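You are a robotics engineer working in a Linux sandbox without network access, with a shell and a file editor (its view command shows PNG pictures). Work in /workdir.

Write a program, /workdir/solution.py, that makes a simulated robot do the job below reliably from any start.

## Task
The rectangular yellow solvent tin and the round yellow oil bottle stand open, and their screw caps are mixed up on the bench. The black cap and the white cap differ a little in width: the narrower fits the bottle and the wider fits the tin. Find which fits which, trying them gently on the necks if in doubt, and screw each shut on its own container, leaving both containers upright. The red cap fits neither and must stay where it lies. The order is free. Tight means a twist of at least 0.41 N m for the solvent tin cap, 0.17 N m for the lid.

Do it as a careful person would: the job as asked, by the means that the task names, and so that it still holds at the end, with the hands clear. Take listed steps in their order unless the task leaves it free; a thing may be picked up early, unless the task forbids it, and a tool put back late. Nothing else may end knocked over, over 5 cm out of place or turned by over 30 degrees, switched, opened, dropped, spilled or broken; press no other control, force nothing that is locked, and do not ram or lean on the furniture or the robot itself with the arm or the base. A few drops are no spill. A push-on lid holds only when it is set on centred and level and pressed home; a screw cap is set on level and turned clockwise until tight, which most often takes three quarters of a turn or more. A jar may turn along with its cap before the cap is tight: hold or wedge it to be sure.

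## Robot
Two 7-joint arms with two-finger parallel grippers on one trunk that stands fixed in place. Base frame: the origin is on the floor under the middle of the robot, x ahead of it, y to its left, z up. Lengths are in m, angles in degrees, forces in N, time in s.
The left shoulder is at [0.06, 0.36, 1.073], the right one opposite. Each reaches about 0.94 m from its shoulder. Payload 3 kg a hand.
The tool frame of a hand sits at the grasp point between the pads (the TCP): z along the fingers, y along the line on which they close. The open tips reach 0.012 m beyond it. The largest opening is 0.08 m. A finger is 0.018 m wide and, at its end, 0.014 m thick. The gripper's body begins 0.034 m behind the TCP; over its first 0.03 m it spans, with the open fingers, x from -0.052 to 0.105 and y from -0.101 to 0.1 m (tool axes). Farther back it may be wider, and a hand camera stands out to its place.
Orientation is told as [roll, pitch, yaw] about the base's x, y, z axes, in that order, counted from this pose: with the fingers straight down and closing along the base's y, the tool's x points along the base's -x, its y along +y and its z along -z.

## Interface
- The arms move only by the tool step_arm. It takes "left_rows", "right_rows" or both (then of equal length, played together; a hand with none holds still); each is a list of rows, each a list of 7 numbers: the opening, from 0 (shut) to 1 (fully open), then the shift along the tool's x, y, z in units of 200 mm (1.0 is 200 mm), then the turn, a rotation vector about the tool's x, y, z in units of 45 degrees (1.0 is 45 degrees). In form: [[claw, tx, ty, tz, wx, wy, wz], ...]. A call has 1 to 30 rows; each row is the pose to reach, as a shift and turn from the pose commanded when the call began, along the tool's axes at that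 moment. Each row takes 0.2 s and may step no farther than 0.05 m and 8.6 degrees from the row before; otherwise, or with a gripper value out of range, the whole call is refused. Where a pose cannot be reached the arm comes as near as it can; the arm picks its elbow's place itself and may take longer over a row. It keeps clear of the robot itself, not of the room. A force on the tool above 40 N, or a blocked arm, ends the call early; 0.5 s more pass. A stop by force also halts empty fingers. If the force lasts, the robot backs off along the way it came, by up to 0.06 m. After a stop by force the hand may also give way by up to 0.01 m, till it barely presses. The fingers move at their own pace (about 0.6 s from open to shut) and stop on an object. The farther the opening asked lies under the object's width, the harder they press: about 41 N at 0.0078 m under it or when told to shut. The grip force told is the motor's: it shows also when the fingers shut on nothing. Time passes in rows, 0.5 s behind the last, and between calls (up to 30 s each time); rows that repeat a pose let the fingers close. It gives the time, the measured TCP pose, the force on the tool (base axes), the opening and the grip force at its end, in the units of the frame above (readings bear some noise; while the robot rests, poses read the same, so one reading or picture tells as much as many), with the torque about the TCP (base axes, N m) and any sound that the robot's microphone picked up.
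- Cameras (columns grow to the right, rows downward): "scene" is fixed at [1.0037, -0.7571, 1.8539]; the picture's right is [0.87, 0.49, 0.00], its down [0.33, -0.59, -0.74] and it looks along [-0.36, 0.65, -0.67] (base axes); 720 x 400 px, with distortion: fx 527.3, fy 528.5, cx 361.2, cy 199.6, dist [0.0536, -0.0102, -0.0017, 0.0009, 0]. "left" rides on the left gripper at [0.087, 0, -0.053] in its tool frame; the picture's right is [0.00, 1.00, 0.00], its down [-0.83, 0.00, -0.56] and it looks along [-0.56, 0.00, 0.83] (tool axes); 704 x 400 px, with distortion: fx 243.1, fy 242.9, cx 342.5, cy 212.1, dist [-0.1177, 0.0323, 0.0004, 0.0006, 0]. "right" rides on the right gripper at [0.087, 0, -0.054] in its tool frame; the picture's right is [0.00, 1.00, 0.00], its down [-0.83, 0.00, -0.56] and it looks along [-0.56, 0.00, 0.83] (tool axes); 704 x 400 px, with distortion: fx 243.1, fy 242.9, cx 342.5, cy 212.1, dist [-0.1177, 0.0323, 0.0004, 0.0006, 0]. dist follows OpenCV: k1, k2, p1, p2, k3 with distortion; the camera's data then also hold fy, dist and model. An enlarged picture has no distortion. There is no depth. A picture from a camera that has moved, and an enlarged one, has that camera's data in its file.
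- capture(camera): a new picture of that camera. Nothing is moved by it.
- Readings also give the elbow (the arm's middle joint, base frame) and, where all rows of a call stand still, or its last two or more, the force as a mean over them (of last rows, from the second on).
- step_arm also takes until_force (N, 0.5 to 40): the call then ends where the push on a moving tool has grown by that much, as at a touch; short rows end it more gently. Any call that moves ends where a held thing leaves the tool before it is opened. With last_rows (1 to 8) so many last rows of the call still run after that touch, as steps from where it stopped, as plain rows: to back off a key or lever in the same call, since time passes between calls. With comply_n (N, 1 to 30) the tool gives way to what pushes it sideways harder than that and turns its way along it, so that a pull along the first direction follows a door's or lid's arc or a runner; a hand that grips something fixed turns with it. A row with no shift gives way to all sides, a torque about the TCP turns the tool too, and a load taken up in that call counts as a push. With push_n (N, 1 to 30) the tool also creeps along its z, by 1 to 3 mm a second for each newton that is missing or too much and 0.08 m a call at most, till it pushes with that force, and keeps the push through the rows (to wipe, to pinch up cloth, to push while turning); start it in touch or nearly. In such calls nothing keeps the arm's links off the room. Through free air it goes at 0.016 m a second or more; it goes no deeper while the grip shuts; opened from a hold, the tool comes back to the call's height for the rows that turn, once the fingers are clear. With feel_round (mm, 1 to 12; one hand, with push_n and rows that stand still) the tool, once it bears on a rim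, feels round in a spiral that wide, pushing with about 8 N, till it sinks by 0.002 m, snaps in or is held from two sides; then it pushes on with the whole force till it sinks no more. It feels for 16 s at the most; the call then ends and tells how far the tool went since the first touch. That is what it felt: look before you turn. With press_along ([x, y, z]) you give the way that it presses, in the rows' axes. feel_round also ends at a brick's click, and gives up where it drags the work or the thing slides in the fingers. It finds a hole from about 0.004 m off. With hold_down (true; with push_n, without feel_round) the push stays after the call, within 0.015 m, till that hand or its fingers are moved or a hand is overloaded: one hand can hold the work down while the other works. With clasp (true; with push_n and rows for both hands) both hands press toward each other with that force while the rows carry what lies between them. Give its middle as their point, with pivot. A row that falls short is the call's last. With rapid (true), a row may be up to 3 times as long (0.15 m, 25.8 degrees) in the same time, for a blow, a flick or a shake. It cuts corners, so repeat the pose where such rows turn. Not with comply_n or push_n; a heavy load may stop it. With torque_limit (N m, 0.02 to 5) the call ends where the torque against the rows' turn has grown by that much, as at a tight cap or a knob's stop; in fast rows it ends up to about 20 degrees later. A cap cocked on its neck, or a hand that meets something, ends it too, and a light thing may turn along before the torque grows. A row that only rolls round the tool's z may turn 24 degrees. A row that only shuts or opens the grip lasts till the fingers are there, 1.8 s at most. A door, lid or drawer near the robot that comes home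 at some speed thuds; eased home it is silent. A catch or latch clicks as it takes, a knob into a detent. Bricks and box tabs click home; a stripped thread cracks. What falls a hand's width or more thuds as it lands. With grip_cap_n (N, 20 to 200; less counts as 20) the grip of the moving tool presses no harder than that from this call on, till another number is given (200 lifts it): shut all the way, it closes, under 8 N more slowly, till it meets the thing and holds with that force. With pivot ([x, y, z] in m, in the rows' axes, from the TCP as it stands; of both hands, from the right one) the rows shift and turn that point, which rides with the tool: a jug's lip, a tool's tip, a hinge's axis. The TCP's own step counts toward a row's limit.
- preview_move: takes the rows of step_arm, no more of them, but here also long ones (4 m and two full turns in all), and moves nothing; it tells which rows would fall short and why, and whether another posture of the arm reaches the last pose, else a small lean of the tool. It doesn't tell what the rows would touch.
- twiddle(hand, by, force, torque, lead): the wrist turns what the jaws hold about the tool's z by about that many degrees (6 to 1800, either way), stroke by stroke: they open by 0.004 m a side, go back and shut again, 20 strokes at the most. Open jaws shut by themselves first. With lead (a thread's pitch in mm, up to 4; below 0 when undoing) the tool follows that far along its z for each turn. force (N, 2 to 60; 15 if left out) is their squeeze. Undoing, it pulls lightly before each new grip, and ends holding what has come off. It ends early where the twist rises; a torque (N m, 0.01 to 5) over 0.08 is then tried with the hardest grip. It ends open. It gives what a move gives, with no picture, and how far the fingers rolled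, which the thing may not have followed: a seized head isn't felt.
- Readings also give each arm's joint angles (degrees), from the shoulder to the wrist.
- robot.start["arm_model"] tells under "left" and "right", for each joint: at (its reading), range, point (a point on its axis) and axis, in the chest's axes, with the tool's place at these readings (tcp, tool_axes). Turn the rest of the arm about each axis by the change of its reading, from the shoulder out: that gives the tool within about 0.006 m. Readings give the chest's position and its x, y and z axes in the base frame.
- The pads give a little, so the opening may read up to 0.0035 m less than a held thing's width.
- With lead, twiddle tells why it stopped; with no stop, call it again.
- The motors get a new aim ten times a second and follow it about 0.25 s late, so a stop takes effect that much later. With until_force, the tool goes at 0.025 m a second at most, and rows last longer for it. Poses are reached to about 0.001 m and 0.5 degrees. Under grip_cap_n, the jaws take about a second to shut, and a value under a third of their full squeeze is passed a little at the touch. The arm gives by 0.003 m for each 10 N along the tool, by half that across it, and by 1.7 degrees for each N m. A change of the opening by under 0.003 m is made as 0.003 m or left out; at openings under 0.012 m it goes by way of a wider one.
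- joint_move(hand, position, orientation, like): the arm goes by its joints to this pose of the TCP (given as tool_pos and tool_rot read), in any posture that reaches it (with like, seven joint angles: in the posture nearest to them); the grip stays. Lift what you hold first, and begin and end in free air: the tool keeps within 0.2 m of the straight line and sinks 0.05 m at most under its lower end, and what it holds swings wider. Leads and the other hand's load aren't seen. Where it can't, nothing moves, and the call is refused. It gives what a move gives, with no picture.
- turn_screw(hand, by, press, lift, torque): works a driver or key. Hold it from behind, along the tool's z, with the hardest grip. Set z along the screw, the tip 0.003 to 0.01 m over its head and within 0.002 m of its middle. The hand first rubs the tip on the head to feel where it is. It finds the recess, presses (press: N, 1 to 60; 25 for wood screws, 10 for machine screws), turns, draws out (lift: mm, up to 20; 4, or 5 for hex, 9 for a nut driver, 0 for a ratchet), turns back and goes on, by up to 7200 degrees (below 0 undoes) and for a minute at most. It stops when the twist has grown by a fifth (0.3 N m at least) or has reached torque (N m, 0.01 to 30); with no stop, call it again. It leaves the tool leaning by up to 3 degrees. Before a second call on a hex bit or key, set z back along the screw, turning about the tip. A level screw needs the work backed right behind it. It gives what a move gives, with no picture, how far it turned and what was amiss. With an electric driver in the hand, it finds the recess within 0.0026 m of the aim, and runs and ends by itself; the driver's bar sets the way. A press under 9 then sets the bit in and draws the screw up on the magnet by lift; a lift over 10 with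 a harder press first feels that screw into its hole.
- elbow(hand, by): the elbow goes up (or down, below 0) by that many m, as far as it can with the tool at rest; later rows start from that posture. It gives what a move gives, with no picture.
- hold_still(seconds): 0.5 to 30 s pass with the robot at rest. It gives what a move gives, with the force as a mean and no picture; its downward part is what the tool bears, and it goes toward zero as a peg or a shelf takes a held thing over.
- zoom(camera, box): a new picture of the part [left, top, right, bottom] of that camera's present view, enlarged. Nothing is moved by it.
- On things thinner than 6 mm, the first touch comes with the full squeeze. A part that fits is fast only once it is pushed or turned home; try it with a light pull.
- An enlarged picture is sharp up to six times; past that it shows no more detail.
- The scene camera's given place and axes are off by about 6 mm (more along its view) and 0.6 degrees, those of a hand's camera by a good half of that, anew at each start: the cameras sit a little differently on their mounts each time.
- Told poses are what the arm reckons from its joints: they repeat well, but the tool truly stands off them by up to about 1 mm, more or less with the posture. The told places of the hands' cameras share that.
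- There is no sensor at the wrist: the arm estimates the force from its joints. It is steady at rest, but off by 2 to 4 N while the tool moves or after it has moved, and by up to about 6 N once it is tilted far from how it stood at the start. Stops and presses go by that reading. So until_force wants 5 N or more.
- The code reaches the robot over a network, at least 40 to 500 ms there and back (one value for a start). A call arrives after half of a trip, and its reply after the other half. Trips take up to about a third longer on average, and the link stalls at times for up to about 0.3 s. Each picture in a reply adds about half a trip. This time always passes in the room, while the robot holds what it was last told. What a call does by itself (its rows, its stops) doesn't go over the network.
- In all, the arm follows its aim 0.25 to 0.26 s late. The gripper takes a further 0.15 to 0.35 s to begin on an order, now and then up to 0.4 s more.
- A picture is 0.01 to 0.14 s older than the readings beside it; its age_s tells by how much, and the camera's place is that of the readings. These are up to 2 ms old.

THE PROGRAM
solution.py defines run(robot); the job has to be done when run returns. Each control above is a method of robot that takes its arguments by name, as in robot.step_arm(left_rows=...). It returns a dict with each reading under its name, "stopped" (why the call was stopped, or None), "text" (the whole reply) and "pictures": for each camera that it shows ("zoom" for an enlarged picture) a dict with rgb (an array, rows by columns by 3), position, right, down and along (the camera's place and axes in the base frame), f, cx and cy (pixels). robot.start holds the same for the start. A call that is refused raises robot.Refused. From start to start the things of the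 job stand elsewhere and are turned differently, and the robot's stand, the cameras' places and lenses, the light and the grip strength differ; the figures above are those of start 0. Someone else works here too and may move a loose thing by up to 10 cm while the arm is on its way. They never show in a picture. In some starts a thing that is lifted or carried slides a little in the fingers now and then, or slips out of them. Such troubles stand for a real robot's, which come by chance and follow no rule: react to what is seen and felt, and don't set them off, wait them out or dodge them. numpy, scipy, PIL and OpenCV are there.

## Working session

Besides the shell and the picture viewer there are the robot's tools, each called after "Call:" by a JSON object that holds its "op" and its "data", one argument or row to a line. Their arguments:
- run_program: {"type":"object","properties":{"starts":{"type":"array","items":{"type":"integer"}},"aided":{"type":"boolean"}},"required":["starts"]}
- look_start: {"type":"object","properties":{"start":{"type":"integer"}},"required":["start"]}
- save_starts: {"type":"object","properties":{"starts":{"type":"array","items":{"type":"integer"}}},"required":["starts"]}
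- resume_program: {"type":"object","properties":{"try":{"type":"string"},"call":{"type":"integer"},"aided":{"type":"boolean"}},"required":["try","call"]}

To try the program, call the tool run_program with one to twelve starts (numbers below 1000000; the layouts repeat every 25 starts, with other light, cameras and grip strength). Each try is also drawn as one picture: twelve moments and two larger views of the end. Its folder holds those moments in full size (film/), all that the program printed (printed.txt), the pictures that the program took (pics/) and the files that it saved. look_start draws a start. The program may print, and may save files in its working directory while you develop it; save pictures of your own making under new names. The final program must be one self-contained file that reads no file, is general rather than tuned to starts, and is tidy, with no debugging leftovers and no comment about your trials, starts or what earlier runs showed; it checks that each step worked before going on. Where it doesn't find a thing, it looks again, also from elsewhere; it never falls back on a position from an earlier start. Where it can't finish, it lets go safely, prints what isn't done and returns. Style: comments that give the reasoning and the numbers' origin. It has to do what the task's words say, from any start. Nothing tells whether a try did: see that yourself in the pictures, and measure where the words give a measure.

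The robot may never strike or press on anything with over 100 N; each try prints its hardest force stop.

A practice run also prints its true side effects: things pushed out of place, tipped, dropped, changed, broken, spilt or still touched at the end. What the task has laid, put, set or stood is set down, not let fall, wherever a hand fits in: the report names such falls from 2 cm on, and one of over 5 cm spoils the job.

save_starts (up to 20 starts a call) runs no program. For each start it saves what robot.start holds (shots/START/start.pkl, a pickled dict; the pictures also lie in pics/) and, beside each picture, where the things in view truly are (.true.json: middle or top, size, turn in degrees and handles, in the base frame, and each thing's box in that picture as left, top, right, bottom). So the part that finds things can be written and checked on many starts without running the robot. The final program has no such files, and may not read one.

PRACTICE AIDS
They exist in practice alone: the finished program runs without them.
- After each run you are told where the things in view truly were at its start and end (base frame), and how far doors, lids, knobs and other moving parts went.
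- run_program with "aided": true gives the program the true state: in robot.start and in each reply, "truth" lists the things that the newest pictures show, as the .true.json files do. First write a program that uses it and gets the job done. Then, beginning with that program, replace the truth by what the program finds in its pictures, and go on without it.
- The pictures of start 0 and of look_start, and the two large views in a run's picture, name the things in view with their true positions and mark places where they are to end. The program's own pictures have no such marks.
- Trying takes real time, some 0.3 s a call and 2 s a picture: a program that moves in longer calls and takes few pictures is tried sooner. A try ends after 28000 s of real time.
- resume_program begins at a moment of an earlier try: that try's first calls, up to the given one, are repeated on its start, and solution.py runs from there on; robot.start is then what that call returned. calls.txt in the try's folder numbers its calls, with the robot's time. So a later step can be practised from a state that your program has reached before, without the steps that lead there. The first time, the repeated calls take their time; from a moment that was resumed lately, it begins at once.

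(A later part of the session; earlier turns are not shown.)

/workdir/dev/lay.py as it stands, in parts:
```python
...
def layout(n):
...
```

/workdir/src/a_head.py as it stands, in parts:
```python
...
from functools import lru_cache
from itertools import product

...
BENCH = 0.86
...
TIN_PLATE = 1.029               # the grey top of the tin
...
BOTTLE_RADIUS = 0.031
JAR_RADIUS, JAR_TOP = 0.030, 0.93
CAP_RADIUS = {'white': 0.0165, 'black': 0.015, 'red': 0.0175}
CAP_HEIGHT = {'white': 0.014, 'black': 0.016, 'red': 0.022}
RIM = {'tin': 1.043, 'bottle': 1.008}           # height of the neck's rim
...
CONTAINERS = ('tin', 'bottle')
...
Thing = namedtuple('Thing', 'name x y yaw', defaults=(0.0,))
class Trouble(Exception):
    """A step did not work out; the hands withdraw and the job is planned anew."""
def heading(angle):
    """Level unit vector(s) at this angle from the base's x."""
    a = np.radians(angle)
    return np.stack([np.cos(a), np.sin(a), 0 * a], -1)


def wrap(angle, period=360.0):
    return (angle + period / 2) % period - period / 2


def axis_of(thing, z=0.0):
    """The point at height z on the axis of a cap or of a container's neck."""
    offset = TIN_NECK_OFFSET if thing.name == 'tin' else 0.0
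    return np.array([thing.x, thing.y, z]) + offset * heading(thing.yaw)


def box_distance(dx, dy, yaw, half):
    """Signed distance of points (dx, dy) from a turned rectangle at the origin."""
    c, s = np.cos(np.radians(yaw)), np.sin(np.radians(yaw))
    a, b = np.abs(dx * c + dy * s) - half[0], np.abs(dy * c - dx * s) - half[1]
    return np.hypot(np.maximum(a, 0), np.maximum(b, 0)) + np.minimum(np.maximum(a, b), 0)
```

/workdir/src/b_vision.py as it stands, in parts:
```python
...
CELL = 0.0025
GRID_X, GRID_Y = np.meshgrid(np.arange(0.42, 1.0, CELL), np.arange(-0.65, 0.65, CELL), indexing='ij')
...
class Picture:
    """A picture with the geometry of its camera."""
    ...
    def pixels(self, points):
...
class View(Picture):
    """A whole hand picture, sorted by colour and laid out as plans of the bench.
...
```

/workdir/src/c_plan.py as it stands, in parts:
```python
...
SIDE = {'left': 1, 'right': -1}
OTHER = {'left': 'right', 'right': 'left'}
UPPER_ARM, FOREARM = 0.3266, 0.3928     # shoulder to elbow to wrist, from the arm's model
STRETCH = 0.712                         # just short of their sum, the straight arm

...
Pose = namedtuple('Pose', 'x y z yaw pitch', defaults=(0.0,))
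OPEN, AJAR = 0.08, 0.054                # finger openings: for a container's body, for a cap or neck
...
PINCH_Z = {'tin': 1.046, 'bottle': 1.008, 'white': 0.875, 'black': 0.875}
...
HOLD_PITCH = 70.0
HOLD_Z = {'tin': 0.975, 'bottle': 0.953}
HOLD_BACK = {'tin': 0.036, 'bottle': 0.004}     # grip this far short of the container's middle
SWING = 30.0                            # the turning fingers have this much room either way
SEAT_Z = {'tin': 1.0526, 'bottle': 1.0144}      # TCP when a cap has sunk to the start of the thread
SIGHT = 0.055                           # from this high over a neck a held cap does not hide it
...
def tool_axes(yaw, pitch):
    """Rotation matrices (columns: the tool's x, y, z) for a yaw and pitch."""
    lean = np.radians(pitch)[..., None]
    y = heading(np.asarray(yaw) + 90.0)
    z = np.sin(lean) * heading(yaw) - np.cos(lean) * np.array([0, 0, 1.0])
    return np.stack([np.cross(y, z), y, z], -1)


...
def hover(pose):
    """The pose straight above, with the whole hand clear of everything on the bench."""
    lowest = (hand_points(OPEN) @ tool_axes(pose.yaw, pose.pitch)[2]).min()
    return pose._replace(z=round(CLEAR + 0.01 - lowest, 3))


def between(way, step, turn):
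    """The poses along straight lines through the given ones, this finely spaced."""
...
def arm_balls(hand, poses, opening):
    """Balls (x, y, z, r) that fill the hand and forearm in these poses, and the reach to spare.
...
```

```bash
cd /workdir; cat >> src/c_plan.py <<'E'
# -------------------------------------------------------------------- planning
# For the room that a motion needs, everything is a set of upright columns (x, y, z, r):
# z is the top of a standing thing, and the underside of a moving one.
TIGHT, ROOMY = 0.007, 0.03      # less room than the first is refused, more than the second is not sought
LOW, HIGH = 0.008, 0.034        # a thing is carried just off the bench, or just over the caps

Sweep = namedtuple('Sweep', 'hand way opening')         # a hand going through some poses
Haul = namedtuple('Haul', 'name way')                   # a thing going through some (x, y, z, yaw)
Shift = namedtuple('Shift', 'cost thing goal hand way')
Closing = namedtuple('Closing', 'cost thing cap hand hold turn pick')


def footprint(name):
    """Discs (along, across, r) that cover a thing's outline."""
    if name == 'tin':
        return np.array([(a, 0, 0.0305) for a in (-0.025, 0, 0.025)]
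                        + list(product((-0.0455, 0.0455), (-0.0205, 0.0205), [0.011])))
    return np.array([(0, 0, BOTTLE_RADIUS if name == 'bottle' else CAP_RADIUS[name])])


def placed(name, places):
    """The footprint's columns at each (x, y, z, yaw)."""
    return np.concatenate([np.c_[places[:, :3] + along * heading(places[:, 3]) + across * heading(places[:, 3] + 90),
                                 np.full(len(places), r)] for along, across, r in footprint(name)])


@lru_cache(4096)
def standing(thing):
    """The columns of a thing on the bench (a container: with its cap), or of a hand at rest."""
    if isinstance(thing, Sweep):
        balls, _ = arm_balls(thing.hand, np.array(thing.way[-1:]), thing.opening)
        return balls + np.outer(balls[:, 3], [0, 0, 1, 0]) + [0, 0, 0, 0.008]
    top = {'tin': TIN_PLATE + 0.002, 'bottle': 0.985}.get(thing.name) or BENCH + CAP_HEIGHT[thing.name]
    body = placed(thing.name, np.array([[thing.x, thing.y, top, thing.yaw]]))
    if thing.name in CONTAINERS:
        return np.vstack([body, [*axis_of(thing, RIM[thing.name] + 0.007), 0.017]])
    return body


@lru_cache(1024)
def moving(motion):
    """The columns that a motion passes through, and the reach it has to spare."""
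    if isinstance(motion, Haul):
        return placed(motion.name, between(motion.way, 0.015, 10)), ROOMY
    balls, spare = arm_balls(motion.hand, between(motion.way, 0.03, 12), motion.opening)
    balls[:, 2] -= balls[:, 3]
    return balls[balls[:, 2] < 1.2], spare if balls[:, 2].min() > BENCH + 0.001 else -1.0


@lru_cache(None)
def gap(motion, obstacle):
    a, b = moving(motion)[0][:, None], standing(obstacle)
    beside = np.hypot(a[..., 0] - b[:, 0], a[..., 1] - b[:, 1]) - a[..., 3] - b[:, 3]
    return float(np.maximum(beside, a[..., 2] - b[:, 2]).min())


def price(room):
    """What scant room costs; one shift of a thing costs about 1."""
    return np.inf if room < TIGHT else 0.5 * min(max((ROOMY - room) / (ROOMY - TIGHT), 0), 1) ** 2


class Planner:
    """Finds the shortest list of shifts after which one more container can be closed."""

    def __init__(self, bare, edge, caps):
        self.edge = edge        # x of the bench's front edge
        self.caps = caps        # the cap's colour for each container still open
        self.free = ndimage.distance_transform_edt(bare | (GRID_X < edge + 0.01)) * CELL
        self.fixed_room = lru_cache(None)(self.fixed_room)

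    def fixed_room(self, motion):
        """Room against reach, the bench's edge and all that is not bare wood, taken as high as the jar."""
        columns, spare = moving(motion)
        cell = [(columns[:, 0] - GRID_X[0, 0]) / CELL, (columns[:, 1] - GRID_Y[0, 0]) / CELL]
        beside = ndimage.map_coordinates(self.free, cell, order=0, mode='nearest') - columns[:, 3]
        if isinstance(motion, Haul):
            spare = (columns[:, 0] - columns[:, 3]).min() - self.edge - 0.005
        return float(min(spare, np.maximum(beside, columns[:, 2] - JAR_TOP).min()))

    def room(self, motion, obstacles):
        room = self.fixed_room(motion)
        for obstacle in obstacles:
            if room < TIGHT:
                break
            room = min(room, gap(motion, obstacle))
        return room

    def closing(self, world, name, budget):
        """The cheapest way to close this container where it stands, or None."""
        thing, best = world[name], None
        others = [t for t in world.values() if t.name != name]
        cap = world.get(self.caps[name])
        for hand in SIDE:
            side, holder = SIDE[hand], OTHER[hand]
            # Only a holding hand that points across the robot's middle leaves its wrist unstrained.
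            for yaw in ([side * (side * thing.yaw % 180)] if name == 'tin' else side * np.array([75.0, 60.0, 90.0])):
                if not 52 <= side * yaw <= 100:
                    continue
                turn = Pose(*axis_of(thing, SEAT_Z[name] - 0.003), yaw - 180 * side)
                turning = Sweep(hand, (turn._replace(z=RIM[name] + SIGHT + 0.01), turn._replace(yaw=turn.yaw + SWING),
                                       turn._replace(yaw=turn.yaw - SWING)), AJAR)
                cost = price(self.room(turning, others)) + 0.005 * abs(side * yaw - 75)
                if cost >= budget:
                    continue
                hold = Pose(*([thing.x, thing.y, HOLD_Z[name]] - HOLD_BACK[name] * heading(yaw)), yaw, HOLD_PITCH)
                holding = Sweep(holder, (hold,), OPEN)
                cost += price(self.room(holding, others))
                if cost >= budget:
                    continue
                pick = None
                if cap:
                    extra, pick = self.cap_pick(world, cap, hand, turn, holding)
                    cost += extra
                if cost < budget:
                    budget, best = cost, Closing(cost, thing, cap, hand, hold, turn, pick)
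        return best

    def pinches(self, world, thing, hand, pitches):
        """(cost, pose) of the ways in which a hand can pinch a cap or neck from above, cheapest first."""
        others = [t for t in world.values() if t != thing]
        found = []
        for pitch, yaw in product(pitches, range(-195, 196, 15)):
            pose = Pose(*axis_of(thing, PINCH_Z[thing.name] + (0.002 if pitch else 0)), yaw, pitch)
            cost = price(self.room(Sweep(hand, (hover(pose), pose), AJAR), others))
            if cost < np.inf:
                found.append((cost + 0.01 * abs(pitch) + 0.0002 * abs(yaw), pose))
        return sorted(found)

    def cap_pick(self, world, cap, hand, turn, holding):
        for cost, pose in self.pinches(world, cap, hand, [0]):
            if gap(Sweep(hand, (hover(turn), hover(pose), pose), AJAR), holding) > 2 * TIGHT:
                return cost, pose
        return np.inf, None

    def hauls(self, world, thing, goal):
        """(cost, way) for carrying a thing to its goal: straight, or by one corner. It turns on the last leg."""
        others = [t for t in world.values() if t != thing]
        start, end = np.array([thing.x, thing.y]), np.array([goal.x, goal.y])
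        corners = [start, end] + [np.array([self.edge + x, y]) for x in (0.05, 0.12, 0.19)
                                  for y in {start[1], end[1], (start[1] + end[1]) / 2}]
        found = []
        for lift, corner in product((LOW, HIGH), corners):
            way = tuple((*xy, BENCH + lift, yaw) for xy, yaw in ((start, thing.yaw), (corner, thing.yaw), (end, goal.yaw)))
            # A thing that stands tight already has only to get no nearer.
            haul, rest = Haul(thing.name, way), Haul(thing.name, way[:1])
            rooms = [(self.fixed_room(haul), self.fixed_room(rest))] + [(gap(haul, t), gap(rest, t)) for t in others]
            room = min(during if during < before - 0.002 else max(during, 2 * TIGHT) for during, before in rooms)
            length = np.linalg.norm(corner - start) + np.linalg.norm(end - corner)
            if room >= TIGHT:
                found.append((length + (0.7 if lift == HIGH else price(room)), way))
        return sorted(found)[:3]

    def shift(self, world, goal):
        """The cheapest way to bring a thing to its goal, or None."""
        thing = world[goal.name]
        others = [t for t in world.values() if t != thing]
        pinches = sorted((cost, hand, pose) for hand in SIDE
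                         for cost, pose in self.pinches(world, thing, hand, (0, 20, -20, 35, -35, 45, -45)))
        for haul_cost, places in self.hauls(world, thing, goal) if pinches else ():
            for cost, hand, pinch in pinches:
                way = tuple(Pose(*axis_of(Thing(thing.name, x, y, yaw), pinch.z + z - BENCH),
                                 pinch.yaw + yaw - thing.yaw, pinch.pitch)
                            for x, y, z, yaw in between(places, 0.05, 15))
                down = way[-1]._replace(z=pinch.z)
                if min(self.room(Sweep(hand, (hover(down), down), AJAR), others),
                       self.fixed_room(Sweep(hand, way, AJAR))) >= TIGHT and self.room(Sweep(hand, way, AJAR), others) >= TIGHT:
                    return Shift(effort(thing, goal) + haul_cost + cost - np.hypot(goal.x - thing.x, goal.y - thing.y),
                                 thing, goal, hand, (pinch, *way, down))
        return None

    def goals(self, world, name, fine):
        """Free places for a thing: a coarse lattice to get it out of the way, a fine one to close it on."""
        thing = world[name]
        xs = np.arange(np.ceil(self.edge / 0.02) * 0.02 + 0.04, self.edge + 0.24, 0.02 if fine else 0.04)
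        ys = np.arange(-0.25, 0.26, 0.025) if fine else np.arange(-0.5, 0.51, 0.05)
        turns = [0.0] if name != 'tin' else [wrap(yaw - thing.yaw, 180) for yaw in (60, 75, 90, 105, 120)] if fine \
            else [0.0, wrap(90 - thing.yaw, 180)]
        others = [t for t in world.values() if t != thing]
        for x, y, turn in product(xs.round(3), ys.round(3), turns):
            goal = Thing(name, x, y, round(thing.yaw + turn, 1))
            if self.room(Haul(name, ((x, y, BENCH, goal.yaw),)), others) > 2 * TIGHT:
                yield goal

    def search(self, world, shifts, budget=np.inf):
        """Branch and bound: the cheapest list of so many shifts and one closing, or None."""
        best = None
        if shifts == 0:
            for name in self.caps:
                closing = self.closing(world, name, budget)
                if closing:
                    budget, best = closing.cost, [closing]
            return best
        goals = [goal for name in world if name != 'red'
                 for goal in self.goals(world, name, shifts == 1 and name in self.caps)]
        for goal in sorted(goals, key=lambda goal: effort(world[goal.name], goal)):
            least = effort(world[goal.name], goal)
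            if least + shifts - 1 >= budget:
                break
            rest = self.search({**world, goal.name: goal}, shifts - 1, budget - least)
            shift = rest and self.shift(world, goal)
            if shift and shift.cost + sum(step.cost for step in rest) < budget:
                best = [shift] + rest
                budget = sum(step.cost for step in best)
        return best

    def plan(self, world):
        for shifts in range(3):
            steps = self.search(world, shifts)
            if steps:
                return steps
        return None


def effort(thing, goal):
    """The least that a shift can cost."""
    return 1 + np.hypot(goal.x - thing.x, goal.y - thing.y) + 0.001 * abs(goal.yaw - thing.yaw)


E
cat > dev/tp.py <<'E'
import pickle,glob,time,sys
exec(open('src/a_head.py').read()+open('src/b_vision.py').read()+open('src/c_plan.py').read())
sys.path.insert(0,'dev'); from lay import layout
def make(n,rng=None):
    W=layout(n); wx,wy=W['white']['centre'][:2]; xe=round(wx-0.12,2) if n!=10 else 0.63
    world={'white':Thing('white',wx,wy),'black':Thing('black',wx,wy+0.42),'red':Thing('red',wx-0.03,wy+0.2),
      'tin':Thing('tin',*W['tin']['centre'][:2],float(wrap(W['tin']['yaw']+180))),'bottle':Thing('bottle',*W['bottle']['centre'][:2])}
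    jy=W['jar']['centre'][1] if 'jar' in W else -0.35
    bare=(GRID_X>xe)&~((GRID_X>xe+0.26)&(GRID_Y>jy+0.17))&(np.hypot(GRID_X-xe-0.13,GRID_Y-jy)>0.035)&(box_distance(GRID_X-xe-0.155,GRID_Y-jy+0.1,90,(0.042,0.015))>0)
    if rng is not None:
        for _ in range(200):
            k=rng.choice(['tin','bottle','white','black']); a=rng.uniform(0,360); d=rng.uniform(0.04,0.1)*heading(a); t=world[k]
            t=Thing(k,t.x+d[0],t.y+d[1],float(wrap(t.yaw+(rng.uniform(-40,40) if k=='tin' else 0))))
            if Planner(bare,xe,{}).room(Haul(k,((t.x,t.y,BENCH,t.yaw),)),[o for o in world.values() if o.name!=k])>0.01: world[k]=t; break
    return world,bare,xe
def sim(n,rng=None):
    world,bare,xe=make(n,rng); caps={'tin':'white','bottle':'black'}; out=[]; t0=time.time(); w0=dict(world); ok=True
    while caps:
        P=Planner(bare,xe,caps).plan(world)
        if not P or len(out)>9: out.append('FAIL %s'%[(t.name,round(t.x,3),round(t.y,3),round(t.yaw)) for t in world.values()]); ok=False; break
        s=P[0]
        if isinstance(s,Shift):
            out.append('%s%s>(%.2f,%.2f%s)%s%s c%.1f'%(s.hand[0],s.thing.name[:3],s.goal.x,s.goal.y,',%+d'%(s.goal.yaw-s.thing.yaw) if s.thing.name=='tin' else '','p%d'%s.way[0].pitch if s.way[0].pitch else '','H' if s.way[1].z-s.way[0].z>0.02 else '',s.cost))
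            e=np.random.normal(0,0.002,2); world[s.goal.name]=Thing(s.goal.name,s.goal.x+e[0],s.goal.y+e[1],float(wrap(s.goal.yaw+(np.random.normal(0,2) if s.goal.name=='tin' else 0))))
        else:
            out.append('[%s %s %d c%.1f]'%(s.hand[0],s.thing.name[:3],s.hold.yaw,s.cost)); del world[caps.pop(s.thing.name)]
    print(n,'%.0fs'%(time.time()-t0),' '.join(out),flush=True); return ok
if __name__=='__main__':
    for n in range(int(sys.argv[1]),int(sys.argv[2])): sim(n%25,np.random.default_rng(n) if n>=25 else None)
E
(timeout 550 python3 dev/tp.py 0 13 > /tmp/p1.txt 2>&1 &) ; timeout 550 python3 dev/tp.py 13 25 > /tmp/p2.txt 2>&1; cat /tmp/p1.txt /tmp/p2.txt
```

```text
0 61s rbot>(0.64,-0.10) c1.2 [l bot 75 c0.0] FAIL [('white', 0.7, -0.063, 0), ('red', 0.67, 0.137, 0), ('tin', 0.745, 0.043, -15), ('bottle', np.float64(0.639), np.float64(-0.1), 0)]
1 376s rbot>(0.66,-0.05)p20 c1.7 ltin>(0.72,0.12,-7) c1.1 [l bot 75 c0.0] FAIL [('white', 0.7, -0.16, 0), ('red', 0.67, 0.04, 0), ('tin', np.float64(0.718), np.float64(0.125), 58), ('bottle', np.float64(0.662), np.float64(-0.052), 0)]
2 30s rbot>(0.66,0.05)p20 c1.7 [l bot 75 c0.1] rwhi>(0.62,-0.30) c1.4 ltin>(0.68,-0.17,+63)p20H c2.4 [r tin -62 c0.4]
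13 8s ltin>(0.62,0.12,+84) c1.5 [r tin -74 c0.4] ltin>(0.70,0.10,+0) c1.1 rbot>(0.66,-0.07) c1.0 [l bot 75 c0.0]
14 71s lbot>(0.66,0.07)p35 c1.8 [l bot 75 c0.0] rwhi>(0.66,-0.30) c1.3 ltin>(0.66,-0.15,-11)p20 c1.9 [r tin -63 c0.2]
```

```bash
cd /workdir; pkill -f dev/tp.py; cat > /tmp/d.py <<'E'
exec(open('dev/tp.py').read().split("if __name__")[0])
world,bare,xe=make(0); del world['black']; world['bottle']=Thing('bottle',0.76,-0.25)
P=Planner(bare,xe,{'tin':'white'})
G=list(P.goals(world,'tin',True)); print(len(G))
t0=time.time(); ok=[(g,P.closing({**world,'tin':g},'tin',9)) for g in G]; ok=[o for o in ok if o[1]]; print(len(ok),time.time()-t0)
for g,c in ok[::max(1,len(ok)//15)]:
    t0=time.time(); s=P.shift(world,g); print(g.x,g.y,g.yaw,c.hand,'%.2f'%c.cost,c.pick.yaw,s and '%.2f'%s.cost,len(P.hauls(world,world['tin'],g)),'%.2f'%(time.time()-t0))
print(P.pinches(world,world['white'],'right',[0]))
E
python3 /tmp/d.py
```

```text
286
0 0.5299382209777832
[(0.012173384076218551, Pose(x=np.float64(0.7), y=np.float64(-0.063), z=np.float64(0.875), yaw=60, pitch=0)), (0.015000000000000001, Pose(x=np.float64(0.7), y=np.float64(-0.063), z=np.float64(0.875), yaw=75, pitch=0)), (0.018000000000000002, Pose(x=np.float64(0.7), y=np.float64(-0.063), z=np.float64(0.875), yaw=90, pitch=0)), (0.026341022434560483, Pose(x=np.float64(0.7), y=np.float64(-0.063), z=np.float64(0.875), yaw=45, pitch=0)), (0.41363061455315336, Pose(x=np.float64(0.7), y=np.float64(-0.063), z=np.float64(0.875), yaw=105, pitch=0))]
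```

```bash
cd /workdir; cat > /tmp/d.py <<'E'
exec(open('dev/tp.py').read().split("if __name__")[0])
world,bare,xe=make(0); del world['black']; world['bottle']=Thing('bottle',0.76,-0.25)
P=Planner(bare,xe,{'tin':'white'})
print(sorted({(float(g.x),float(g.y)) for g in P.goals(world,'tin',True) if g.y<0.06}))
for x,y,yaw in((0.64,-0.0,-75),(0.64,-0.15,-75),(0.64,0.0,-90),(0.76,-0.1,-75)):
    name='tin'; thing=Thing('tin',x,y,yaw); hand='right'; side=-1
    others=[t for t in world.values() if t.name!='tin']
    turn = Pose(*axis_of(thing, SEAT_Z[name] - 0.003), yaw - 180 * side)
    turning = Sweep(hand, (turn._replace(z=RIM[name] + SIGHT + 0.01), turn._replace(yaw=turn.yaw + SWING),turn._replace(yaw=turn.yaw - SWING)), AJAR)
    hold = Pose(*([thing.x, thing.y, HOLD_Z[name]] - HOLD_BACK[name] * heading(yaw)), yaw, HOLD_PITCH)
    holding = Sweep('left', (hold,), OPEN)
    for m in(turning,holding): print(x,y,moving(m)[1],P.fixed_room(m),[(t.name,round(gap(m,t),3)) for t in others])
    w={**world,'tin':thing}
    for c,p in P.pinches(w,w['white'],'right',[0]): print('   ',c,p.yaw,gap(Sweep(hand, (hover(turn), hover(p), p), AJAR), holding))
E
python3 /tmp/d.py
```

```text
[(0.64, -0.25), (0.64, -0.225), (0.64, -0.2), (0.64, -0.175), (0.64, -0.15), (0.64, -0.125), (0.64, -0.075), (0.64, -0.05), (0.64, -0.0), (0.64, 0.025), (0.64, 0.05), (0.66, -0.25), (0.66, -0.225), (0.66, -0.2), (0.66, -0.175), (0.66, -0.15), (0.66, -0.125), (0.66, -0.0), (0.66, 0.025), (0.66, 0.05), (0.68, -0.225), (0.68, -0.2), (0.68, -0.175), (0.68, -0.15), (0.68, 0.025), (0.68, 0.05), (0.7, -0.2), (0.7, -0.175), (0.7, -0.15), (0.7, 0.025), (0.7, 0.05), (0.72, -0.15), (0.72, 0.025), (0.72, 0.05), (0.74, -0.15), (0.74, -0.125), (0.74, -0.0), (0.74, 0.025), (0.74, 0.05), (0.76, -0.125), (0.76, -0.1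), (0.76, -0.075), (0.76, -0.05), (0.76, -0.025), (0.76, -0.0), (0.76, 0.025), (0.76, 0.05), (0.78, -0.15), (0.78, -0.125), (0.78, -0.1), (0.78, -0.075), (0.78, -0.05), (0.78, -0.025), (0.78, -0.0), (0.78, 0.025), (0.78, 0.05)]
0.64 -0.0 0.07689287363072017 0.07689287363072017 [('white', 0.164), ('red', 0.156), ('bottle', 0.112)]
0.64 -0.0 0.21548253802248923 0.115 [('white', 0.088), ('red', 0.029), ('bottle', 0.263)]
0.64 -0.15 0.13199536902990905 0.12257650672131262 [('white', 0.164), ('red', 0.213), ('bottle', 0.062)]
0.64 -0.15 0.1501030570528019 0.115 [('white', 0.056), ('red', 0.093), ('bottle', 0.123)]
0.64 0.0 0.0830327310027188 0.0830327310027188 [('white', 0.164), ('red', 0.156), ('bottle', 0.112)]
0.64 0.0 0.17750032319699682 0.095 [('white', 0.088), ('red', 0.005), ('bottle', 0.249)]
0.76 -0.1 0.012173506207195706 0.012173506207195706 [('white', 0.164), ('red', 0.202), ('bottle', 0.058)]
0.76 -0.1 0.08216039403415776 0.035 [('white', 0.047), ('red', 0.083), ('bottle', 0.136)]
```

```bash
cd /workdir; python3 - <<'E'
s=open('src/c_plan.py').read()
s=s.replace("STRETCH = 0.712                         # just short of their sum, the straight arm","STRETCH = 0.71                          # just short of their sum, the straight arm")
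s=s.replace("""    return balls[balls[:, 2] < 1.2], spare if""","""    return balls[balls[:, 2] < 1.2], 3 * spare if""")
a=s.index('    def shift(self, world, goal):')
s=s[:a]+'''    def shift(self, world, goal):
        """A cheap way to bring a thing to its goal, or None."""
        thing = world[goal.name]
        others = [t for t in world.values() if t != thing]

        def carried(pinch, x, y, z, yaw):
            return Pose(*axis_of(Thing(thing.name, x, y, yaw), pinch.z + z - BENCH), pinch.yaw + yaw - thing.yaw, pinch.pitch)

        def lands(cost, hand, pinch):
            down = carried(pinch, goal.x, goal.y, BENCH, goal.yaw)
            return self.room(Sweep(hand, (hover(down), down), AJAR), others) >= TIGHT

        pinches = sorted((cost, hand, pose) for hand in SIDE
                         for cost, pose in self.pinches(world, thing, hand, (0, 20, -20, 35, -35, 45, -45)))
        pinches = list(islice((pinch for pinch in pinches if lands(*pinch)), 12))
        for haul_cost, places in self.hauls(world, thing, goal) if pinches else ():
            for cost, hand, pinch in pinches:
                way = tuple(carried(pinch, *place) for place in between(places, 0.05, 15))
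                if self.room(Sweep(hand, way, AJAR), others) >= TIGHT:
                    return Shift(1 + haul_cost + cost, thing, goal, hand, way)
        return None

    def fits(self, world, goal):
        others = [t for t in world.values() if t.name != goal.name]
        return self.room(Haul(goal.name, ((goal.x, goal.y, BENCH, goal.yaw),)), others) > 2 * TIGHT

    def places(self, thing, width, step, yaws):
        """A lattice over the bench's front strip, nearest places first. The tin may turn to these yaws."""
        xs = np.round(self.edge, 2) + np.arange(0.04, 0.24, step)
        ys = np.arange(-width, width + 0.001, 1.25 * step)
        turns = [wrap(yaw - thing.yaw, 180) for yaw in yaws] if thing.name == 'tin' else [0.0]
        goals = [Thing(thing.name, x, y, round(thing.yaw + turn, 1)) for x, y, turn in product(xs.round(3), ys.round(3), turns)]
        return sorted(goals, key=lambda goal: distance(thing, goal))

    def outcome(self, world, station, blockers):
        """The closing at a station once the blockers are out of the way, or None."""
        final = {name: t for name, t in world.items() if name not in blockers}
        if station != world[station.name] and not self.fits(final, station):
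            return None
        return self.closing({**final, station.name: station}, station.name)

    def arrange(self, world, station, blockers):
        """The shifts that move the blockers aside and the container to its station, then the closing."""
        if not blockers and station == world[station.name]:
            return [self.outcome(world, station, ())]
        for name in blockers + (station.name,) * (station != world[station.name]):
            rest = tuple(other for other in blockers if other != name)
            goals = [station] if name == station.name else self.places(world[name], 0.5, 0.04, (world[name].yaw, 90))
            goals = (goal for goal in goals if self.fits(world, goal))
            helpful = ((self.outcome({**world, name: goal}, station, rest), goal) for goal in goals)
            helpful = islice(((closing.cost + distance(world[name], goal), goal) for closing, goal in helpful if closing), 20)
            for _, goal in sorted(helpful)[::4]:
                shift = self.shift(world, goal)
                steps = shift and self.arrange({**world, name: goal}, station, rest)
                if steps:
                    return [shift] + steps
        return None

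    def plan(self, world):
        """Steps with as few shifts as can be found, or None."""
        for shifts in range(5):
            options = []
            for name in self.caps:
                movable = [other for other in world if other not in (name, 'red')]
                stations = self.places(world[name], 0.25, 0.02, (60, 75, 90, 105, 120)) if shifts else []
                for station, blockers in chain(product([world[name]], combinations(movable, shifts)),
                                               product(stations, combinations(movable, max(shifts - 1, 0)))):
                    closing = self.outcome(world, station, blockers)
                    if closing:
                        options.append((closing.cost + distance(world[name], station), station, blockers))
            # Neighbouring options tend to fail alike, so the later tries skip ever more of them.
            options.sort()
            plans = (self.arrange(world, *options[i * i][1:]) for i in range(15) if i * i < len(options))
            plans = list(islice(filter(None, plans), 4))
            if plans:
                return min(plans, key=lambda steps: sum(step.cost for step in steps))
        return None


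def distance(a, b):
    """How far apart two places of a thing are; a quarter turn counts as 0.09."""
    return float(np.hypot(a.x - b.x, a.y - b.y) + 0.001 * abs(a.yaw - b.yaw))


'''
s=s.replace("def closing(self, world, name, budget):","def closing(self, world, name):").replace("thing, best = world[name], None","thing, best, budget = world[name], None, np.inf")
open('src/c_plan.py','w').write(s)
h=open('src/a_head.py').read().replace("from itertools import product","from itertools import chain, combinations, islice, product"); open('src/a_head.py','w').write(h)
E
sed -i "s/s.way\[1\].z-s.way\[0\].z>0.02/s.way[0].z-PINCH_Z[s.thing.name]>0.02/" dev/tp.py
(timeout 550 python3 dev/tp.py 0 13 > /tmp/p1.txt 2>&1 &) ; timeout 550 python3 dev/tp.py 13 25 > /tmp/p2.txt 2>&1; sleep 20; cat /tmp/p1.txt /tmp/p2.txt
```

```text
0 18s rbot>(0.64,-0.12) c1.1 [l bot 75 c0.0] rbot>(0.78,-0.20) c1.2 rwhi>(0.62,-0.15) c1.3 ltin>(0.74,-0.05,-60)p20 c1.3 [r tin -73 c0.0]
1 21s ltin>(0.74,-0.05,+38)p20 c1.6 rbot>(0.64,-0.12)p20 c1.7 [l bot 75 c0.4] rbot>(0.66,-0.30) c1.4 ltin>(0.74,-0.05,+2)p20 c1.2 rtin>(0.74,-0.05,+4) c1.1 ltin>(0.74,-0.05,-1)p20 c1.2 ltin>(0.74,-0.05,+2)p20 c1.2 [r tin -76 c1.1]
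2 25s rbot>(0.64,-0.12)p20 c1.6 [l bot 75 c0.1] rbot>(0.70,-0.20) c1.1 ltin>(0.78,0.23,+18) c1.2 lwhi>(0.74,0.50)p20H c2.8 [l tin 72 c0.0]
3 11s ltin>(0.66,-0.00,+31)p20 c1.6 [r tin -78 c0.4] rtin>(0.78,-0.15,-11)p20 c1.5 rbot>(0.64,-0.03)H c1.9 [l bot 60 c0.1]
4 6s lbot>(0.66,-0.05)p20 c1.3 [l bot 75 c0.0] rbot>(0.66,-0.30) c1.5 ltin>(0.72,-0.05,-2)p20 c1.6 [r tin -89 c0.3]
5 11s rwhi>(0.71,-0.25) c1.1 ltin>(0.71,-0.07,+56)p20 c1.9 [r tin -58 c0.1] rtin>(0.79,-0.25,+0) c1.4 lbot>(0.71,-0.03)p45 c1.9 [l bot 75 c0.0]
6 2s ltin>(0.71,-0.03,-90) c1.3 [r tin -80 c0.0] rbot>(0.61,-0.15) c1.2 [l bot 75 c0.0]
7 28s rbot>(0.71,-0.03) c1.0 [l bot 75 c0.0] rwhi>(0.67,-0.20) c1.4 rbot>(0.83,-0.05)p20 c1.3 ltin>(0.71,-0.03,-44)H c2.2 [r tin -61 c0.1]
8 9s [l bot 75 c0.2] rwhi>(0.62,0.15)p20 c1.7 ltin>(0.66,0.03,+71)H c2.2 [l tin 89 c0.1]
9 6s [l bot 75 c0.2] rwhi>(0.62,-0.20)p20 c1.5 rtin>(0.78,-0.17,-12)p20 c1.4 [r tin -88 c0.6]
10 28s ltin>(0.75,0.10,+0)p20 c1.5 rbot>(0.69,-0.05)p20 c1.3 [l bot 60 c0.1] rwhi>(0.71,-0.20) c1.1 rbot>(0.83,-0.15)p20 c1.4 ltin>(0.75,-0.05,-59)p35 c2.0 [r tin -90 c0.1]
11 16s rbot>(0.74,-0.20) c1.0 ltin>(0.66,-0.00,-73) c1.2 [r tin -75 c0.0] ltin>(0.78,0.25,+0)H c2.0 rbot>(0.64,0.03) c1.3 lbot>(0.64,-0.03) c1.1 [l bot 60 c0.1]
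12 6s ltin>(0.61,0.05,-71) c1.1 [r tin -73 c0.0] ltin>(0.69,-0.00,+0) c1.1 rbot>(0.61,-0.15) c1.2 [l bot 75 c0.0]
13 5s ltin>(0.61,0.12,+84) c1.4 [r tin -75 c0.4] ltin>(0.73,0.10,+0) c1.2 rbot>(0.65,-0.10) c1.0 [l bot 75 c0.0]
14 22s lbot>(0.66,0.07)p20 c1.6 [l bot 75 c0.0] rbot>(0.66,-0.15) c1.5 lwhi>(0.62,0.25) c2.0 ltin>(0.78,0.23,-56) c1.2 [l tin 77 c0.0]
15 18s rbot>(0.78,-0.40) c1.5 ltin>(0.68,0.03,-64) c1.4 [r tin -79 c0.1] rtin>(0.78,-0.15,+0) c1.4 rbot>(0.64,-0.03)H c2.1 [l bot 60 c0.3]
16 73s ltin>(0.79,0.35,+0) c1.2 rbot>(0.71,-0.03)p20 c1.4 [l bot 60 c0.1] FAIL [('white', 0.75, -0.327, 0), ('red', 0.72, -0.127, 0), ('tin', np.float64(0.785), np.float64(0.352), -121), ('bottle', np.float64(0.71), np.float64(-0.024), 0)]
17 20s rbot>(0.66,-0.00)p20 c1.6 [l bot 75 c0.4] rbot>(0.78,-0.15) c1.5 lwhi>(0.62,0.15)p-45 c2.1 ltin>(0.74,0.10,-9)p20 c1.3 [l tin 75 c0.1]
18 25s rbot>(0.64,-0.12) c1.4 [l bot 75 c0.0] rbot>(0.66,-0.25) c1.2 rwhi>(0.62,0.20)p20 c2.0 ltin>(0.76,0.15,-87) c1.3 [l tin 73 c0.0]
19 77s ltin>(0.65,0.30,+0)H c2.0 rbot>(0.61,-0.15) c1.3 [l bot 75 c0.0] rbot>(0.69,-0.15) c1.3 rwhi>(0.57,-0.25)p-20 c1.8 ltin>(0.61,0.15,+43) c1.2 [r tin -76 c0.0]
20 31s ltin>(0.74,0.30,-17) c1.3 lbot>(0.66,0.10)p20 c1.4 [l bot 75 c0.0] lbot>(0.78,-0.05)p20 c1.5 lwhi>(0.70,-0.15)p20 c1.4 ltin>(0.66,0.03,+21) c1.3 [r tin -74 c0.0]
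21 10s ltin>(0.69,0.45,+0) c1.1 rbot>(0.61,-0.03) c1.1 [l bot 75 c0.0] ltin>(0.69,-0.00,-46) c1.6 [r tin -86 c0.4]
22 12s rbot>(0.63,-0.12) c1.4 [l bot 75 c0.0] lwhi>(0.61,0.30)p20H c2.5 ltin>(0.73,0.25,+1) c1.5 lwhi>(0.57,0.30) c1.2 [l tin 69 c0.0]
23 15s rwhi>(0.66,-0.30)p-20 c1.4 rtin>(0.66,-0.00,+53) c1.1 [r tin -76 c0.0] rtin>(0.70,-0.25,+0)H c2.0 rbot>(0.64,-0.03) c1.3 [l bot 60 c0.1]
24 7s lbot>(0.71,0.12)p20 c1.3 [l bot 75 c0.4] rwhi>(0.67,-0.25)p20 c1.9 ltin>(0.71,-0.10,+78)p20H c2.4 [r tin -56 c0.1]
```

```bash
cd /workdir; cat > src/d_hands.py <<'E'
# ---------------------------------------------------------------------- moving
HOME = {hand: Pose(0.48, 0.45 * side, 1.2, 0.0) for hand, side in SIDE.items()}
LEVEL = np.diag([-1.0, 1.0, -1.0])      # the tool's axes at roll = pitch = yaw = 0


class Hands:
    """The robot's two hands and their cameras, in base coordinates."""

    def __init__(self, robot):
        self.robot = robot
        self.readings = robot.start
        self.opening = dict.fromkeys(SIDE, OPEN)
        self.last_yaw = dict.fromkeys(SIDE, 0.0)
        self.wood = dict.fromkeys(SIDE)                         # the wood's colour in each camera
        self.misfit = {hand: np.zeros(3) for hand in SIDE}      # told less true camera place, tool axes
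        self.first = {hand: (*self.frame(hand), Picture(robot.start['pictures'][hand])) for hand in SIDE}

    def read(self, hand, what):
        return np.array(self.readings[f'{hand}_{what}'])

    def frame(self, hand):
        turn = Rotation.from_euler('xyz', self.read(hand, 'tool_rot'), degrees=True)
        return self.read(hand, 'tool_pos'), turn.as_matrix() @ LEVEL

    def pose(self, hand):
        position, axes = self.frame(hand)
        yaw = self.last_yaw[hand] + wrap(np.degrees(np.arctan2(-axes[0, 1], axes[1, 1])) - self.last_yaw[hand])
        return Pose(*position, yaw, np.degrees(np.arctan2(axes[:, 2] @ heading(yaw), -axes[2, 2])))

    def play(self, rows, **options):
        """One call of step_arm; a row is a shift (m) and a turn (degrees) in the tool's axes."""
        count = max(map(len, rows.values()))
        for hand, own in rows.items():
            own = np.array(own)[np.minimum(np.arange(count), len(own) - 1)]
            options[hand + '_rows'] = np.c_[np.full(count, self.opening[hand] / OPEN), own[:, :3] / 0.2, own[:, 3:] / 45].tolist()
        self.readings = self.robot.step_arm(**options)
        for hand in rows:
            self.last_yaw[hand] = self.pose(hand).yaw
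        return self.readings['stopped']

    def follow(self, ways, step=0.04, turn=7.5, **options):
        """Lead each hand through its poses. Gives the reason if the motion was stopped."""
        poses = {hand: between([self.pose(hand), *way], step, turn)[1:] for hand, way in ways.items()}
        for start in range(0, max(map(len, poses.values())), 22):       # 22 rows turn by under half a turn
            rows = {}
            for hand, own in poses.items():
                part = own[min(start, len(own) - 1):start + 22]
                position, axes = self.frame(hand)
                turns = Rotation.from_matrix(axes.T @ tool_axes(part[:, 3], part[:, 4])).as_rotvec(degrees=True)
                rows[hand] = np.c_[(part[:, :3] - position) @ axes, turns]
            stopped = self.play(rows, **options)
            if stopped:
                return stopped
        return None

    def go(self, hand, *way, **options):
        """As follow, where anything but arriving is trouble."""
        stopped = self.follow({hand: way}, **options)
        if stopped:
            raise Trouble(f'the {hand} hand was stopped: {stopped}')
        if np.linalg.norm(self.read(hand, 'tool_pos') - way[-1][:3]) > 0.006:
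            raise Trouble(f'the {hand} hand fell short')

    def settle(self, hand, pose):
        """Every move ends up to 0.5 mm off; small further ones take out what matters of that."""
        for _ in range(4):
            now = self.pose(hand)
            if np.hypot(now.x - pose.x, now.y - pose.y) < 0.0003 and abs(now.z - pose.z) < 0.0007:
                break
            self.go(hand, pose, step=0.01)

    def rise(self, hand):
        """Straight up, till the hand is over everything."""
        now = self.pose(hand)
        if now.z < hover(now).z - 0.003:
            self.follow({hand: [hover(now)]}, step=0.025)

    def travel(self, hand, pose):
        self.rise(hand)
        self.go(hand, pose, step=0.03 if self.opening[hand] == 0 else 0.04)

    def open(self, hand, opening):
        self.opening[hand] = opening
        self.play({hand: np.zeros((3, 6))})

    def grip(self, hand, least, most, force=200):
        """Shut the fingers on something of about this width, and give the width."""
        self.opening[hand] = 0.0
        self.play({hand: np.zeros((4, 6))}, grip_cap_n=force)
        width = float(self.read(hand, 'opening'))
        if not least <= width <= most:
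            raise Trouble(f'the {hand} hand shut to {width * 1000:.0f} mm, not on what it was meant to take')
        return width

    def go_home(self):
        for hand in SIDE:
            self.rise(hand)
            self.opening[hand] = OPEN
        self.follow({hand: [HOME[hand]] for hand in SIDE})

    def corrected(self, hand, data):
        return dict(data, position=data['position'] - self.frame(hand)[1] @ self.misfit[hand])

    def view(self, hand):
        view = View(self.corrected(hand, self.robot.capture(camera=hand)['pictures'][hand]), self.wood[hand])
        self.wood[hand] = view.wood
        return view

    def zoom(self, hand, point, half=50):
        """An enlarged picture round a point; the camera sits on the hand as it did at the start."""
        (position, axes), (first_position, first_axes, first) = self.frame(hand), self.first[hand]
        middle = first.pixels(first_position + first_axes @ (axes.T @ (point - position) + self.misfit[hand]))
        size = np.array(first.rgb.shape[1::-1])
        reach = half * size / size[1]
        middle = np.clip(middle, reach, size - reach)
        box = [int(v) for v in (*(middle - reach), *(middle + reach))]
        return Picture(self.corrected(hand, self.robot.zoom(camera=hand, box=box)['pictures']['zoom']))


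E
cat > dev/x1.py <<'E'
import sys
def key(t):
    if 'size' not in t: return None
    n=t['name']
    return {'yellow solvent tin':'tin','lemon oil bottle':'bottle','solvent tin cap':'white','small glass jar':'jar'}.get(n) or (n=='lid' and ('red' if t['size'][0]>0.033 else 'black')) or None
def truth(o): return {key(t):t for t in o['truth'] if key(t)}
def run(robot):
    H=Hands(robot); W=truth(robot.start)
    def th(k): t=W[k]; return Thing(k,*t['centre'][:2],float(wrap(t['yaw']+180)) if k=='tin' else 0.0)
    def see(k,tag):
        W.update(truth(robot.capture(camera='scene'))); t=W[k]; print(tag,t['centre'],t['yaw'],'tilt',t['tilt'],t['foot_top_z'],H.read(h,'opening'),H.read(h,'ft_force'))
    H.go_home()
    for k,h,dyaw,pitch,d,turn in(('tin','left',0,0,(0.06,0.0),0),('tin','left',90,0,(-0.03,0.1),30),('tin','left',45,0,(-0.03,0),0),('tin','left',0,30,(0,0.1),0),('bottle','right',0,35,(-0.06,-0.08),0),('bottle','right',0,0,(0.1,-0.05),0)):
        t=th(k); p=Pose(*axis_of(t,PINCH_Z[k]+(0.002 if pitch else 0)),wrap(t.yaw+dyaw,180),pitch)
        H.opening[h]=AJAR; H.travel(h,hover(p)); H.go(h,p,step=0.01); H.grip(h,0.018,0.037); see(k,'grip')
        q=p._replace(z=p.z+0.016); H.go(h,q,step=0.004); see(k,'  lift')
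        q=q._replace(x=q.x+d[0],y=q.y+d[1],yaw=q.yaw+turn); H.go(h,q,step=0.012,turn=4); see(k,'  moved')
        s=H.follow({h:[q._replace(z=p.z-0.001)]},step=0.002,until_force=6); print('  ',s and s[:40],H.pose(h).z-p.z); H.open(h,AJAR); H.rise(h); see(k,'  down')
        H.go_home()
    for h,yaw in(('right',75),('left',-60),('left',-95)):
        p=Pose(0.6,0.0,1.14,yaw,70); H.go(h,p); print(H.read(h,'joint angles'),H.read(h,'elbow')); H.go(h,p._replace(x=0.5,z=0.97)); print(H.read(h,'joint angles'),H.read(h,'elbow'),H.read(h,'ft_force')); H.go_home(); print('home',H.read(h,'joint angles'))
E
cat src/a_head.py src/b_vision.py src/c_plan.py src/d_hands.py dev/x1.py > solution.py
```

```text
(no output)
```

Call:
{"op": "run_program", "data": {
  "starts": [12],
  "aided": true
}}

```text
start 12: the program crashed; ended at 58 s after 30 calls; force stops 0; side effects: solvent tin tipped; spilled 28 ml or g; solvent tin was pushed out of place; something was spilt; picture: runs/011_start12/film.png
truly, at the start (base frame, m): yellow solvent tin middle [0.684, 0.033, 0.951], turned -4.0 degrees; lemon oil bottle middle [0.756, -0.286, 0.934], turned -72.0 degrees; lid middle [0.65, 0.149, 0.868], turned -90.0 degrees; solvent tin cap middle [0.65, -0.271, 0.867], turned -90.0 degrees; small glass jar middle [0.66, -0.4, 0.895], turned -90.0 degrees; lid middle [0.62, -0.071, 0.871], turned -90.0 degrees
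truly, at the end (base frame, m): yellow solvent tin middle [0.737, 0.036, 0.893], turned 29.0 degrees; lemon oil bottle middle [0.756, -0.286, 0.934], turned -72.0 degrees; lid middle [0.62, -0.071, 0.871], turned -90.0 degrees; lid middle [0.648, 0.154, 0.868], turned -91.0 degrees; brown canvas cloth middle [0.898, 0.223, 0.866], its own corners [[0.866, 0.305, 0.866], [0.85, 0.155, 0.866], [0.928, 0.143, 0.866], [0.942, 0.291, 0.866]], 100% lying open; solvent tin cap middle [0.65, -0.271, 0.867], turned -90.0 degrees; small glass jar middle [0.66, -0.4, 0.895], turned -90.0 degrees; guitar body middle [1.033, 0.141, 0.893], turned -90.0 degrees; spare pickup middle [0.685, -0.5, 0.868], turned -98.0 degrees
grip [0.684, 0.033, 0.952] -4.0 tilt 0 [0.86, 1.043] 0.0257 [-0.7  0.8  2.1]
  lift [0.674, 0.032, 0.965] -4.0 tilt 6 [0.868, 1.062] 0.0257 [ 0.4  0.8 -2.6]
  moved [0.733, 0.033, 0.965] -5.0 tilt 7 [0.868, 1.063] 0.0257 [ 0.5 -0.8 -2. ]
   stopped in row 7 (left hand): the force  0.009500000000000064
  down [0.723, 0.033, 0.951] -5.0 tilt 0 [0.86, 1.043] 0.0539 [0.5 0.1 1.7]
grip [0.723, 0.033, 0.952] -5.0 tilt 0 [0.86, 1.043] 0.0245 [-0.5 -0.3  3.1]
  lift [0.722, 0.033, 0.968] -4.0 tilt 0 [0.876, 1.059] 0.0245 [ 1.   0.1 -3.2]
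  moved [0.691, 0.146, 0.968] 25.0 tilt 1 [0.876, 1.06] 0.0245 [-0.8 -0.8 -2.1]
   stopped in row 4 (left hand): the force  0.01529999999999987
  down [0.737, 0.036, 0.893] 29.0 tilt 89 [0.86, 0.927] 0.0536 [ 0.5 -0.5  0.1]
Traceback (most recent call last):
  File "solution.py", line 753, in run
    H.opening[h]=AJAR; H.travel(h,hover(p)); H.go(h,p,step=0.01); H.grip(h,0.018,0.037); see(k,'grip')
                                                                  ~~~~~~^^^^^^^^^^^^^^^
  File "solution.py", line 711, in grip
    raise Trouble(f'the {hand} hand shut to {width * 1000:.0f} mm, not on what it was meant to take')
<run_path>.Trouble: the left hand shut to 0 mm, not on what it was meant to take
```

```bash
cd /workdir; python3 - <<'E'
s=open('dev/x1.py').read()
a=s.index("    for k,h,dyaw"); b=s.index("        t=th(k)")
s=s[:a]+"    for k,h,dyaw,pitch,d,turn in(('tin','left',90,0,(0.05,0.0),0),('tin','left',45,0,(0,0.1),0),('tin','left',60,30,(0,0.1),0),('bottle','right',0,35,(-0.03,0.1),0),('bottle','right',0,0,(0.0,0.1),0)):\n"+s[b:]
open('dev/x1.py','w').write(s)
E
cat src/a_head.py src/b_vision.py src/c_plan.py src/d_hands.py dev/x1.py > solution.py
```

```text
(no output)
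```

Call:
{"op": "run_program", "data": {
  "starts": [12],
  "aided": true
}}

```text
start 12: the program ran to its end; ended at 158 s after 78 calls; force stops 0; side effects: solvent tin was pushed out of place; lemon oil was pushed out of place; picture: runs/012_start12/film.png
truly, at the start (base frame, m): yellow solvent tin middle [0.684, 0.033, 0.951], turned -4.0 degrees; lemon oil bottle middle [0.756, -0.286, 0.934], turned -72.0 degrees; lid middle [0.65, 0.149, 0.868], turned -90.0 degrees; solvent tin cap middle [0.65, -0.271, 0.867], turned -90.0 degrees; small glass jar middle [0.66, -0.4, 0.895], turned -90.0 degrees; lid middle [0.62, -0.071, 0.871], turned -90.0 degrees
truly, at the end (base frame, m): yellow solvent tin middle [0.718, 0.216, 0.951], turned -1.0 degrees; lemon oil bottle middle [0.726, -0.088, 0.934], turned -73.0 degrees; small glass jar middle [0.66, -0.4, 0.895], turned -90.0 degrees; spare pickup middle [0.685, -0.5, 0.868], turned -98.0 degrees; solvent tin cap middle [0.65, -0.271, 0.867], turned -90.0 degrees; spare pickup middle [0.745, -0.591, 0.868], turned -78.0 degrees
truly, parts that move: top tool chest drawer slides from 0 (shut) to 375 (open) mm: 0 at the start, 0 to 0 on the way, 0 at the end; second tool chest drawer slides from 0 (shut) to 375 (open) mm: 0 at the start, 0 to 0 on the way, 0 at the end
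grip [0.684, 0.033, 0.951] -4.0 tilt 0 [0.86, 1.043] 0.0245 [-0.8  0.2  2.1]
  lift [0.683, 0.033, 0.968] -4.0 tilt 0 [0.876, 1.06] 0.0245 [ 1.9  0.  -3.6]
  moved [0.734, 0.032, 0.967] -4.0 tilt 0 [0.876, 1.059] 0.0245 [ 0.6  0.3 -2.1]
   None 0.0
  down [0.734, 0.033, 0.951] -4.0 tilt 0 [0.86, 1.043] 0.0536 [ 0.2 -0.3  0.3]
grip [0.734, 0.032, 0.951] -4.0 tilt 0 [0.86, 1.043] 0.0254 [0.8 0.6 4.4]
  lift [0.725, 0.026, 0.965] -7.0 tilt 7 [0.867, 1.062] 0.0254 [ 0.3 -0.1 -2.7]
  moved [0.726, 0.124, 0.965] -6.0 tilt 7 [0.867, 1.063] 0.0254 [-0.3 -0.6 -2.8]
   stopped in row 7 (left hand): the force  0.007600000000000051
  down [0.721, 0.118, 0.951] -6.0 tilt 0 [0.86, 1.043] 0.0542 [ 0.  -0.2  1.3]
grip [0.72, 0.118, 0.952] -6.0 tilt 0 [0.86, 1.043] 0.0251 [ 1.7 -1.7  2.4]
  lift [0.719, 0.119, 0.966] -1.0 tilt 2 [0.872, 1.06] 0.0245 [-0.7 -2.2 -2.9]
  moved [0.72, 0.217, 0.966] -1.0 tilt 3 [0.872, 1.06] 0.0245 [-1.5 -2.6 -2.4]
   stopped in row 9 (left hand): the force  0.0037000000000000366
  down [0.718, 0.216, 0.951] -1.0 tilt 0 [0.86, 1.043] 0.0536 [-1.3 -0.6  1.1]
grip [0.756, -0.287, 0.934] -73.0 tilt 0 [0.86, 1.008] 0.0232 [-1.  -2.7  0.1]
  lift [0.756, -0.285, 0.95] -73.0 tilt 1 [0.876, 1.025] 0.0232 [-1.2 -0.4 -3.8]
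  moved [0.725, -0.187, 0.949] -72.0 tilt 1 [0.875, 1.023] 0.0232 [-0.3 -3.6 -3.3]
   None 9.999999999998899e-05
  down [0.726, -0.186, 0.934] -73.0 tilt 0 [0.86, 1.008] 0.0542 [ 0.2 -0.8 -2. ]
grip [0.726, -0.186, 0.934] -73.0 tilt 0 [0.86, 1.008] 0.0232 [ 0.  -1.7  1.4]
  lift [0.726, -0.187, 0.951] -73.0 tilt 1 [0.876, 1.025] 0.0232 [-0.1 -0.4 -1.1]
  moved [0.726, -0.086, 0.951] -73.0 tilt 0 [0.877, 1.026] 0.0232 [-1.4 -0.6 -0.3]
   None -0.0004999999999999449
  down [0.726, -0.088, 0.934] -73.0 tilt 0 [0.86, 1.008] 0.0542 [-2.  -1.1  1.5]
[ 127.3  -37.5  -86.6  122.5   57.6   13.5 -104.1] [ 0.2399 -0.4599  1.3269]
[ 131.7  -84.3  -88.   141.9   48.2  -24.7 -129.5] [ 0.3309 -0.54    1.1071] [ 2.2 -2.7  0.3]
home [ -2.3 -23.8  -8.2 124.1  -3.   79.5  -9.4]
[  76.2    0.5  -44.2  121.7  109.1   28.2 -121.2] [0.131 0.314 1.389]
[  75.     6.3  -39.6  139.9  141.9   41.4 -154.4] [0.1363 0.279  1.3799] [-1.1  2.4  4. ]
home [-11.7 -23.4  -0.4 124.    0.2  79.6 -12. ]
[  35.2   10.   -16.5  110.8   81.3   69.6 -116.2] [0.182 0.303 1.37 ]
[  36.    12.3  -11.6  131.7   95.1   64.4 -141.3] [0.188 0.288 1.365] [-1.8  3.1  4.6]
home [-19.7 -23.6   6.2 123.8   2.4  79.8 -14.6]
```

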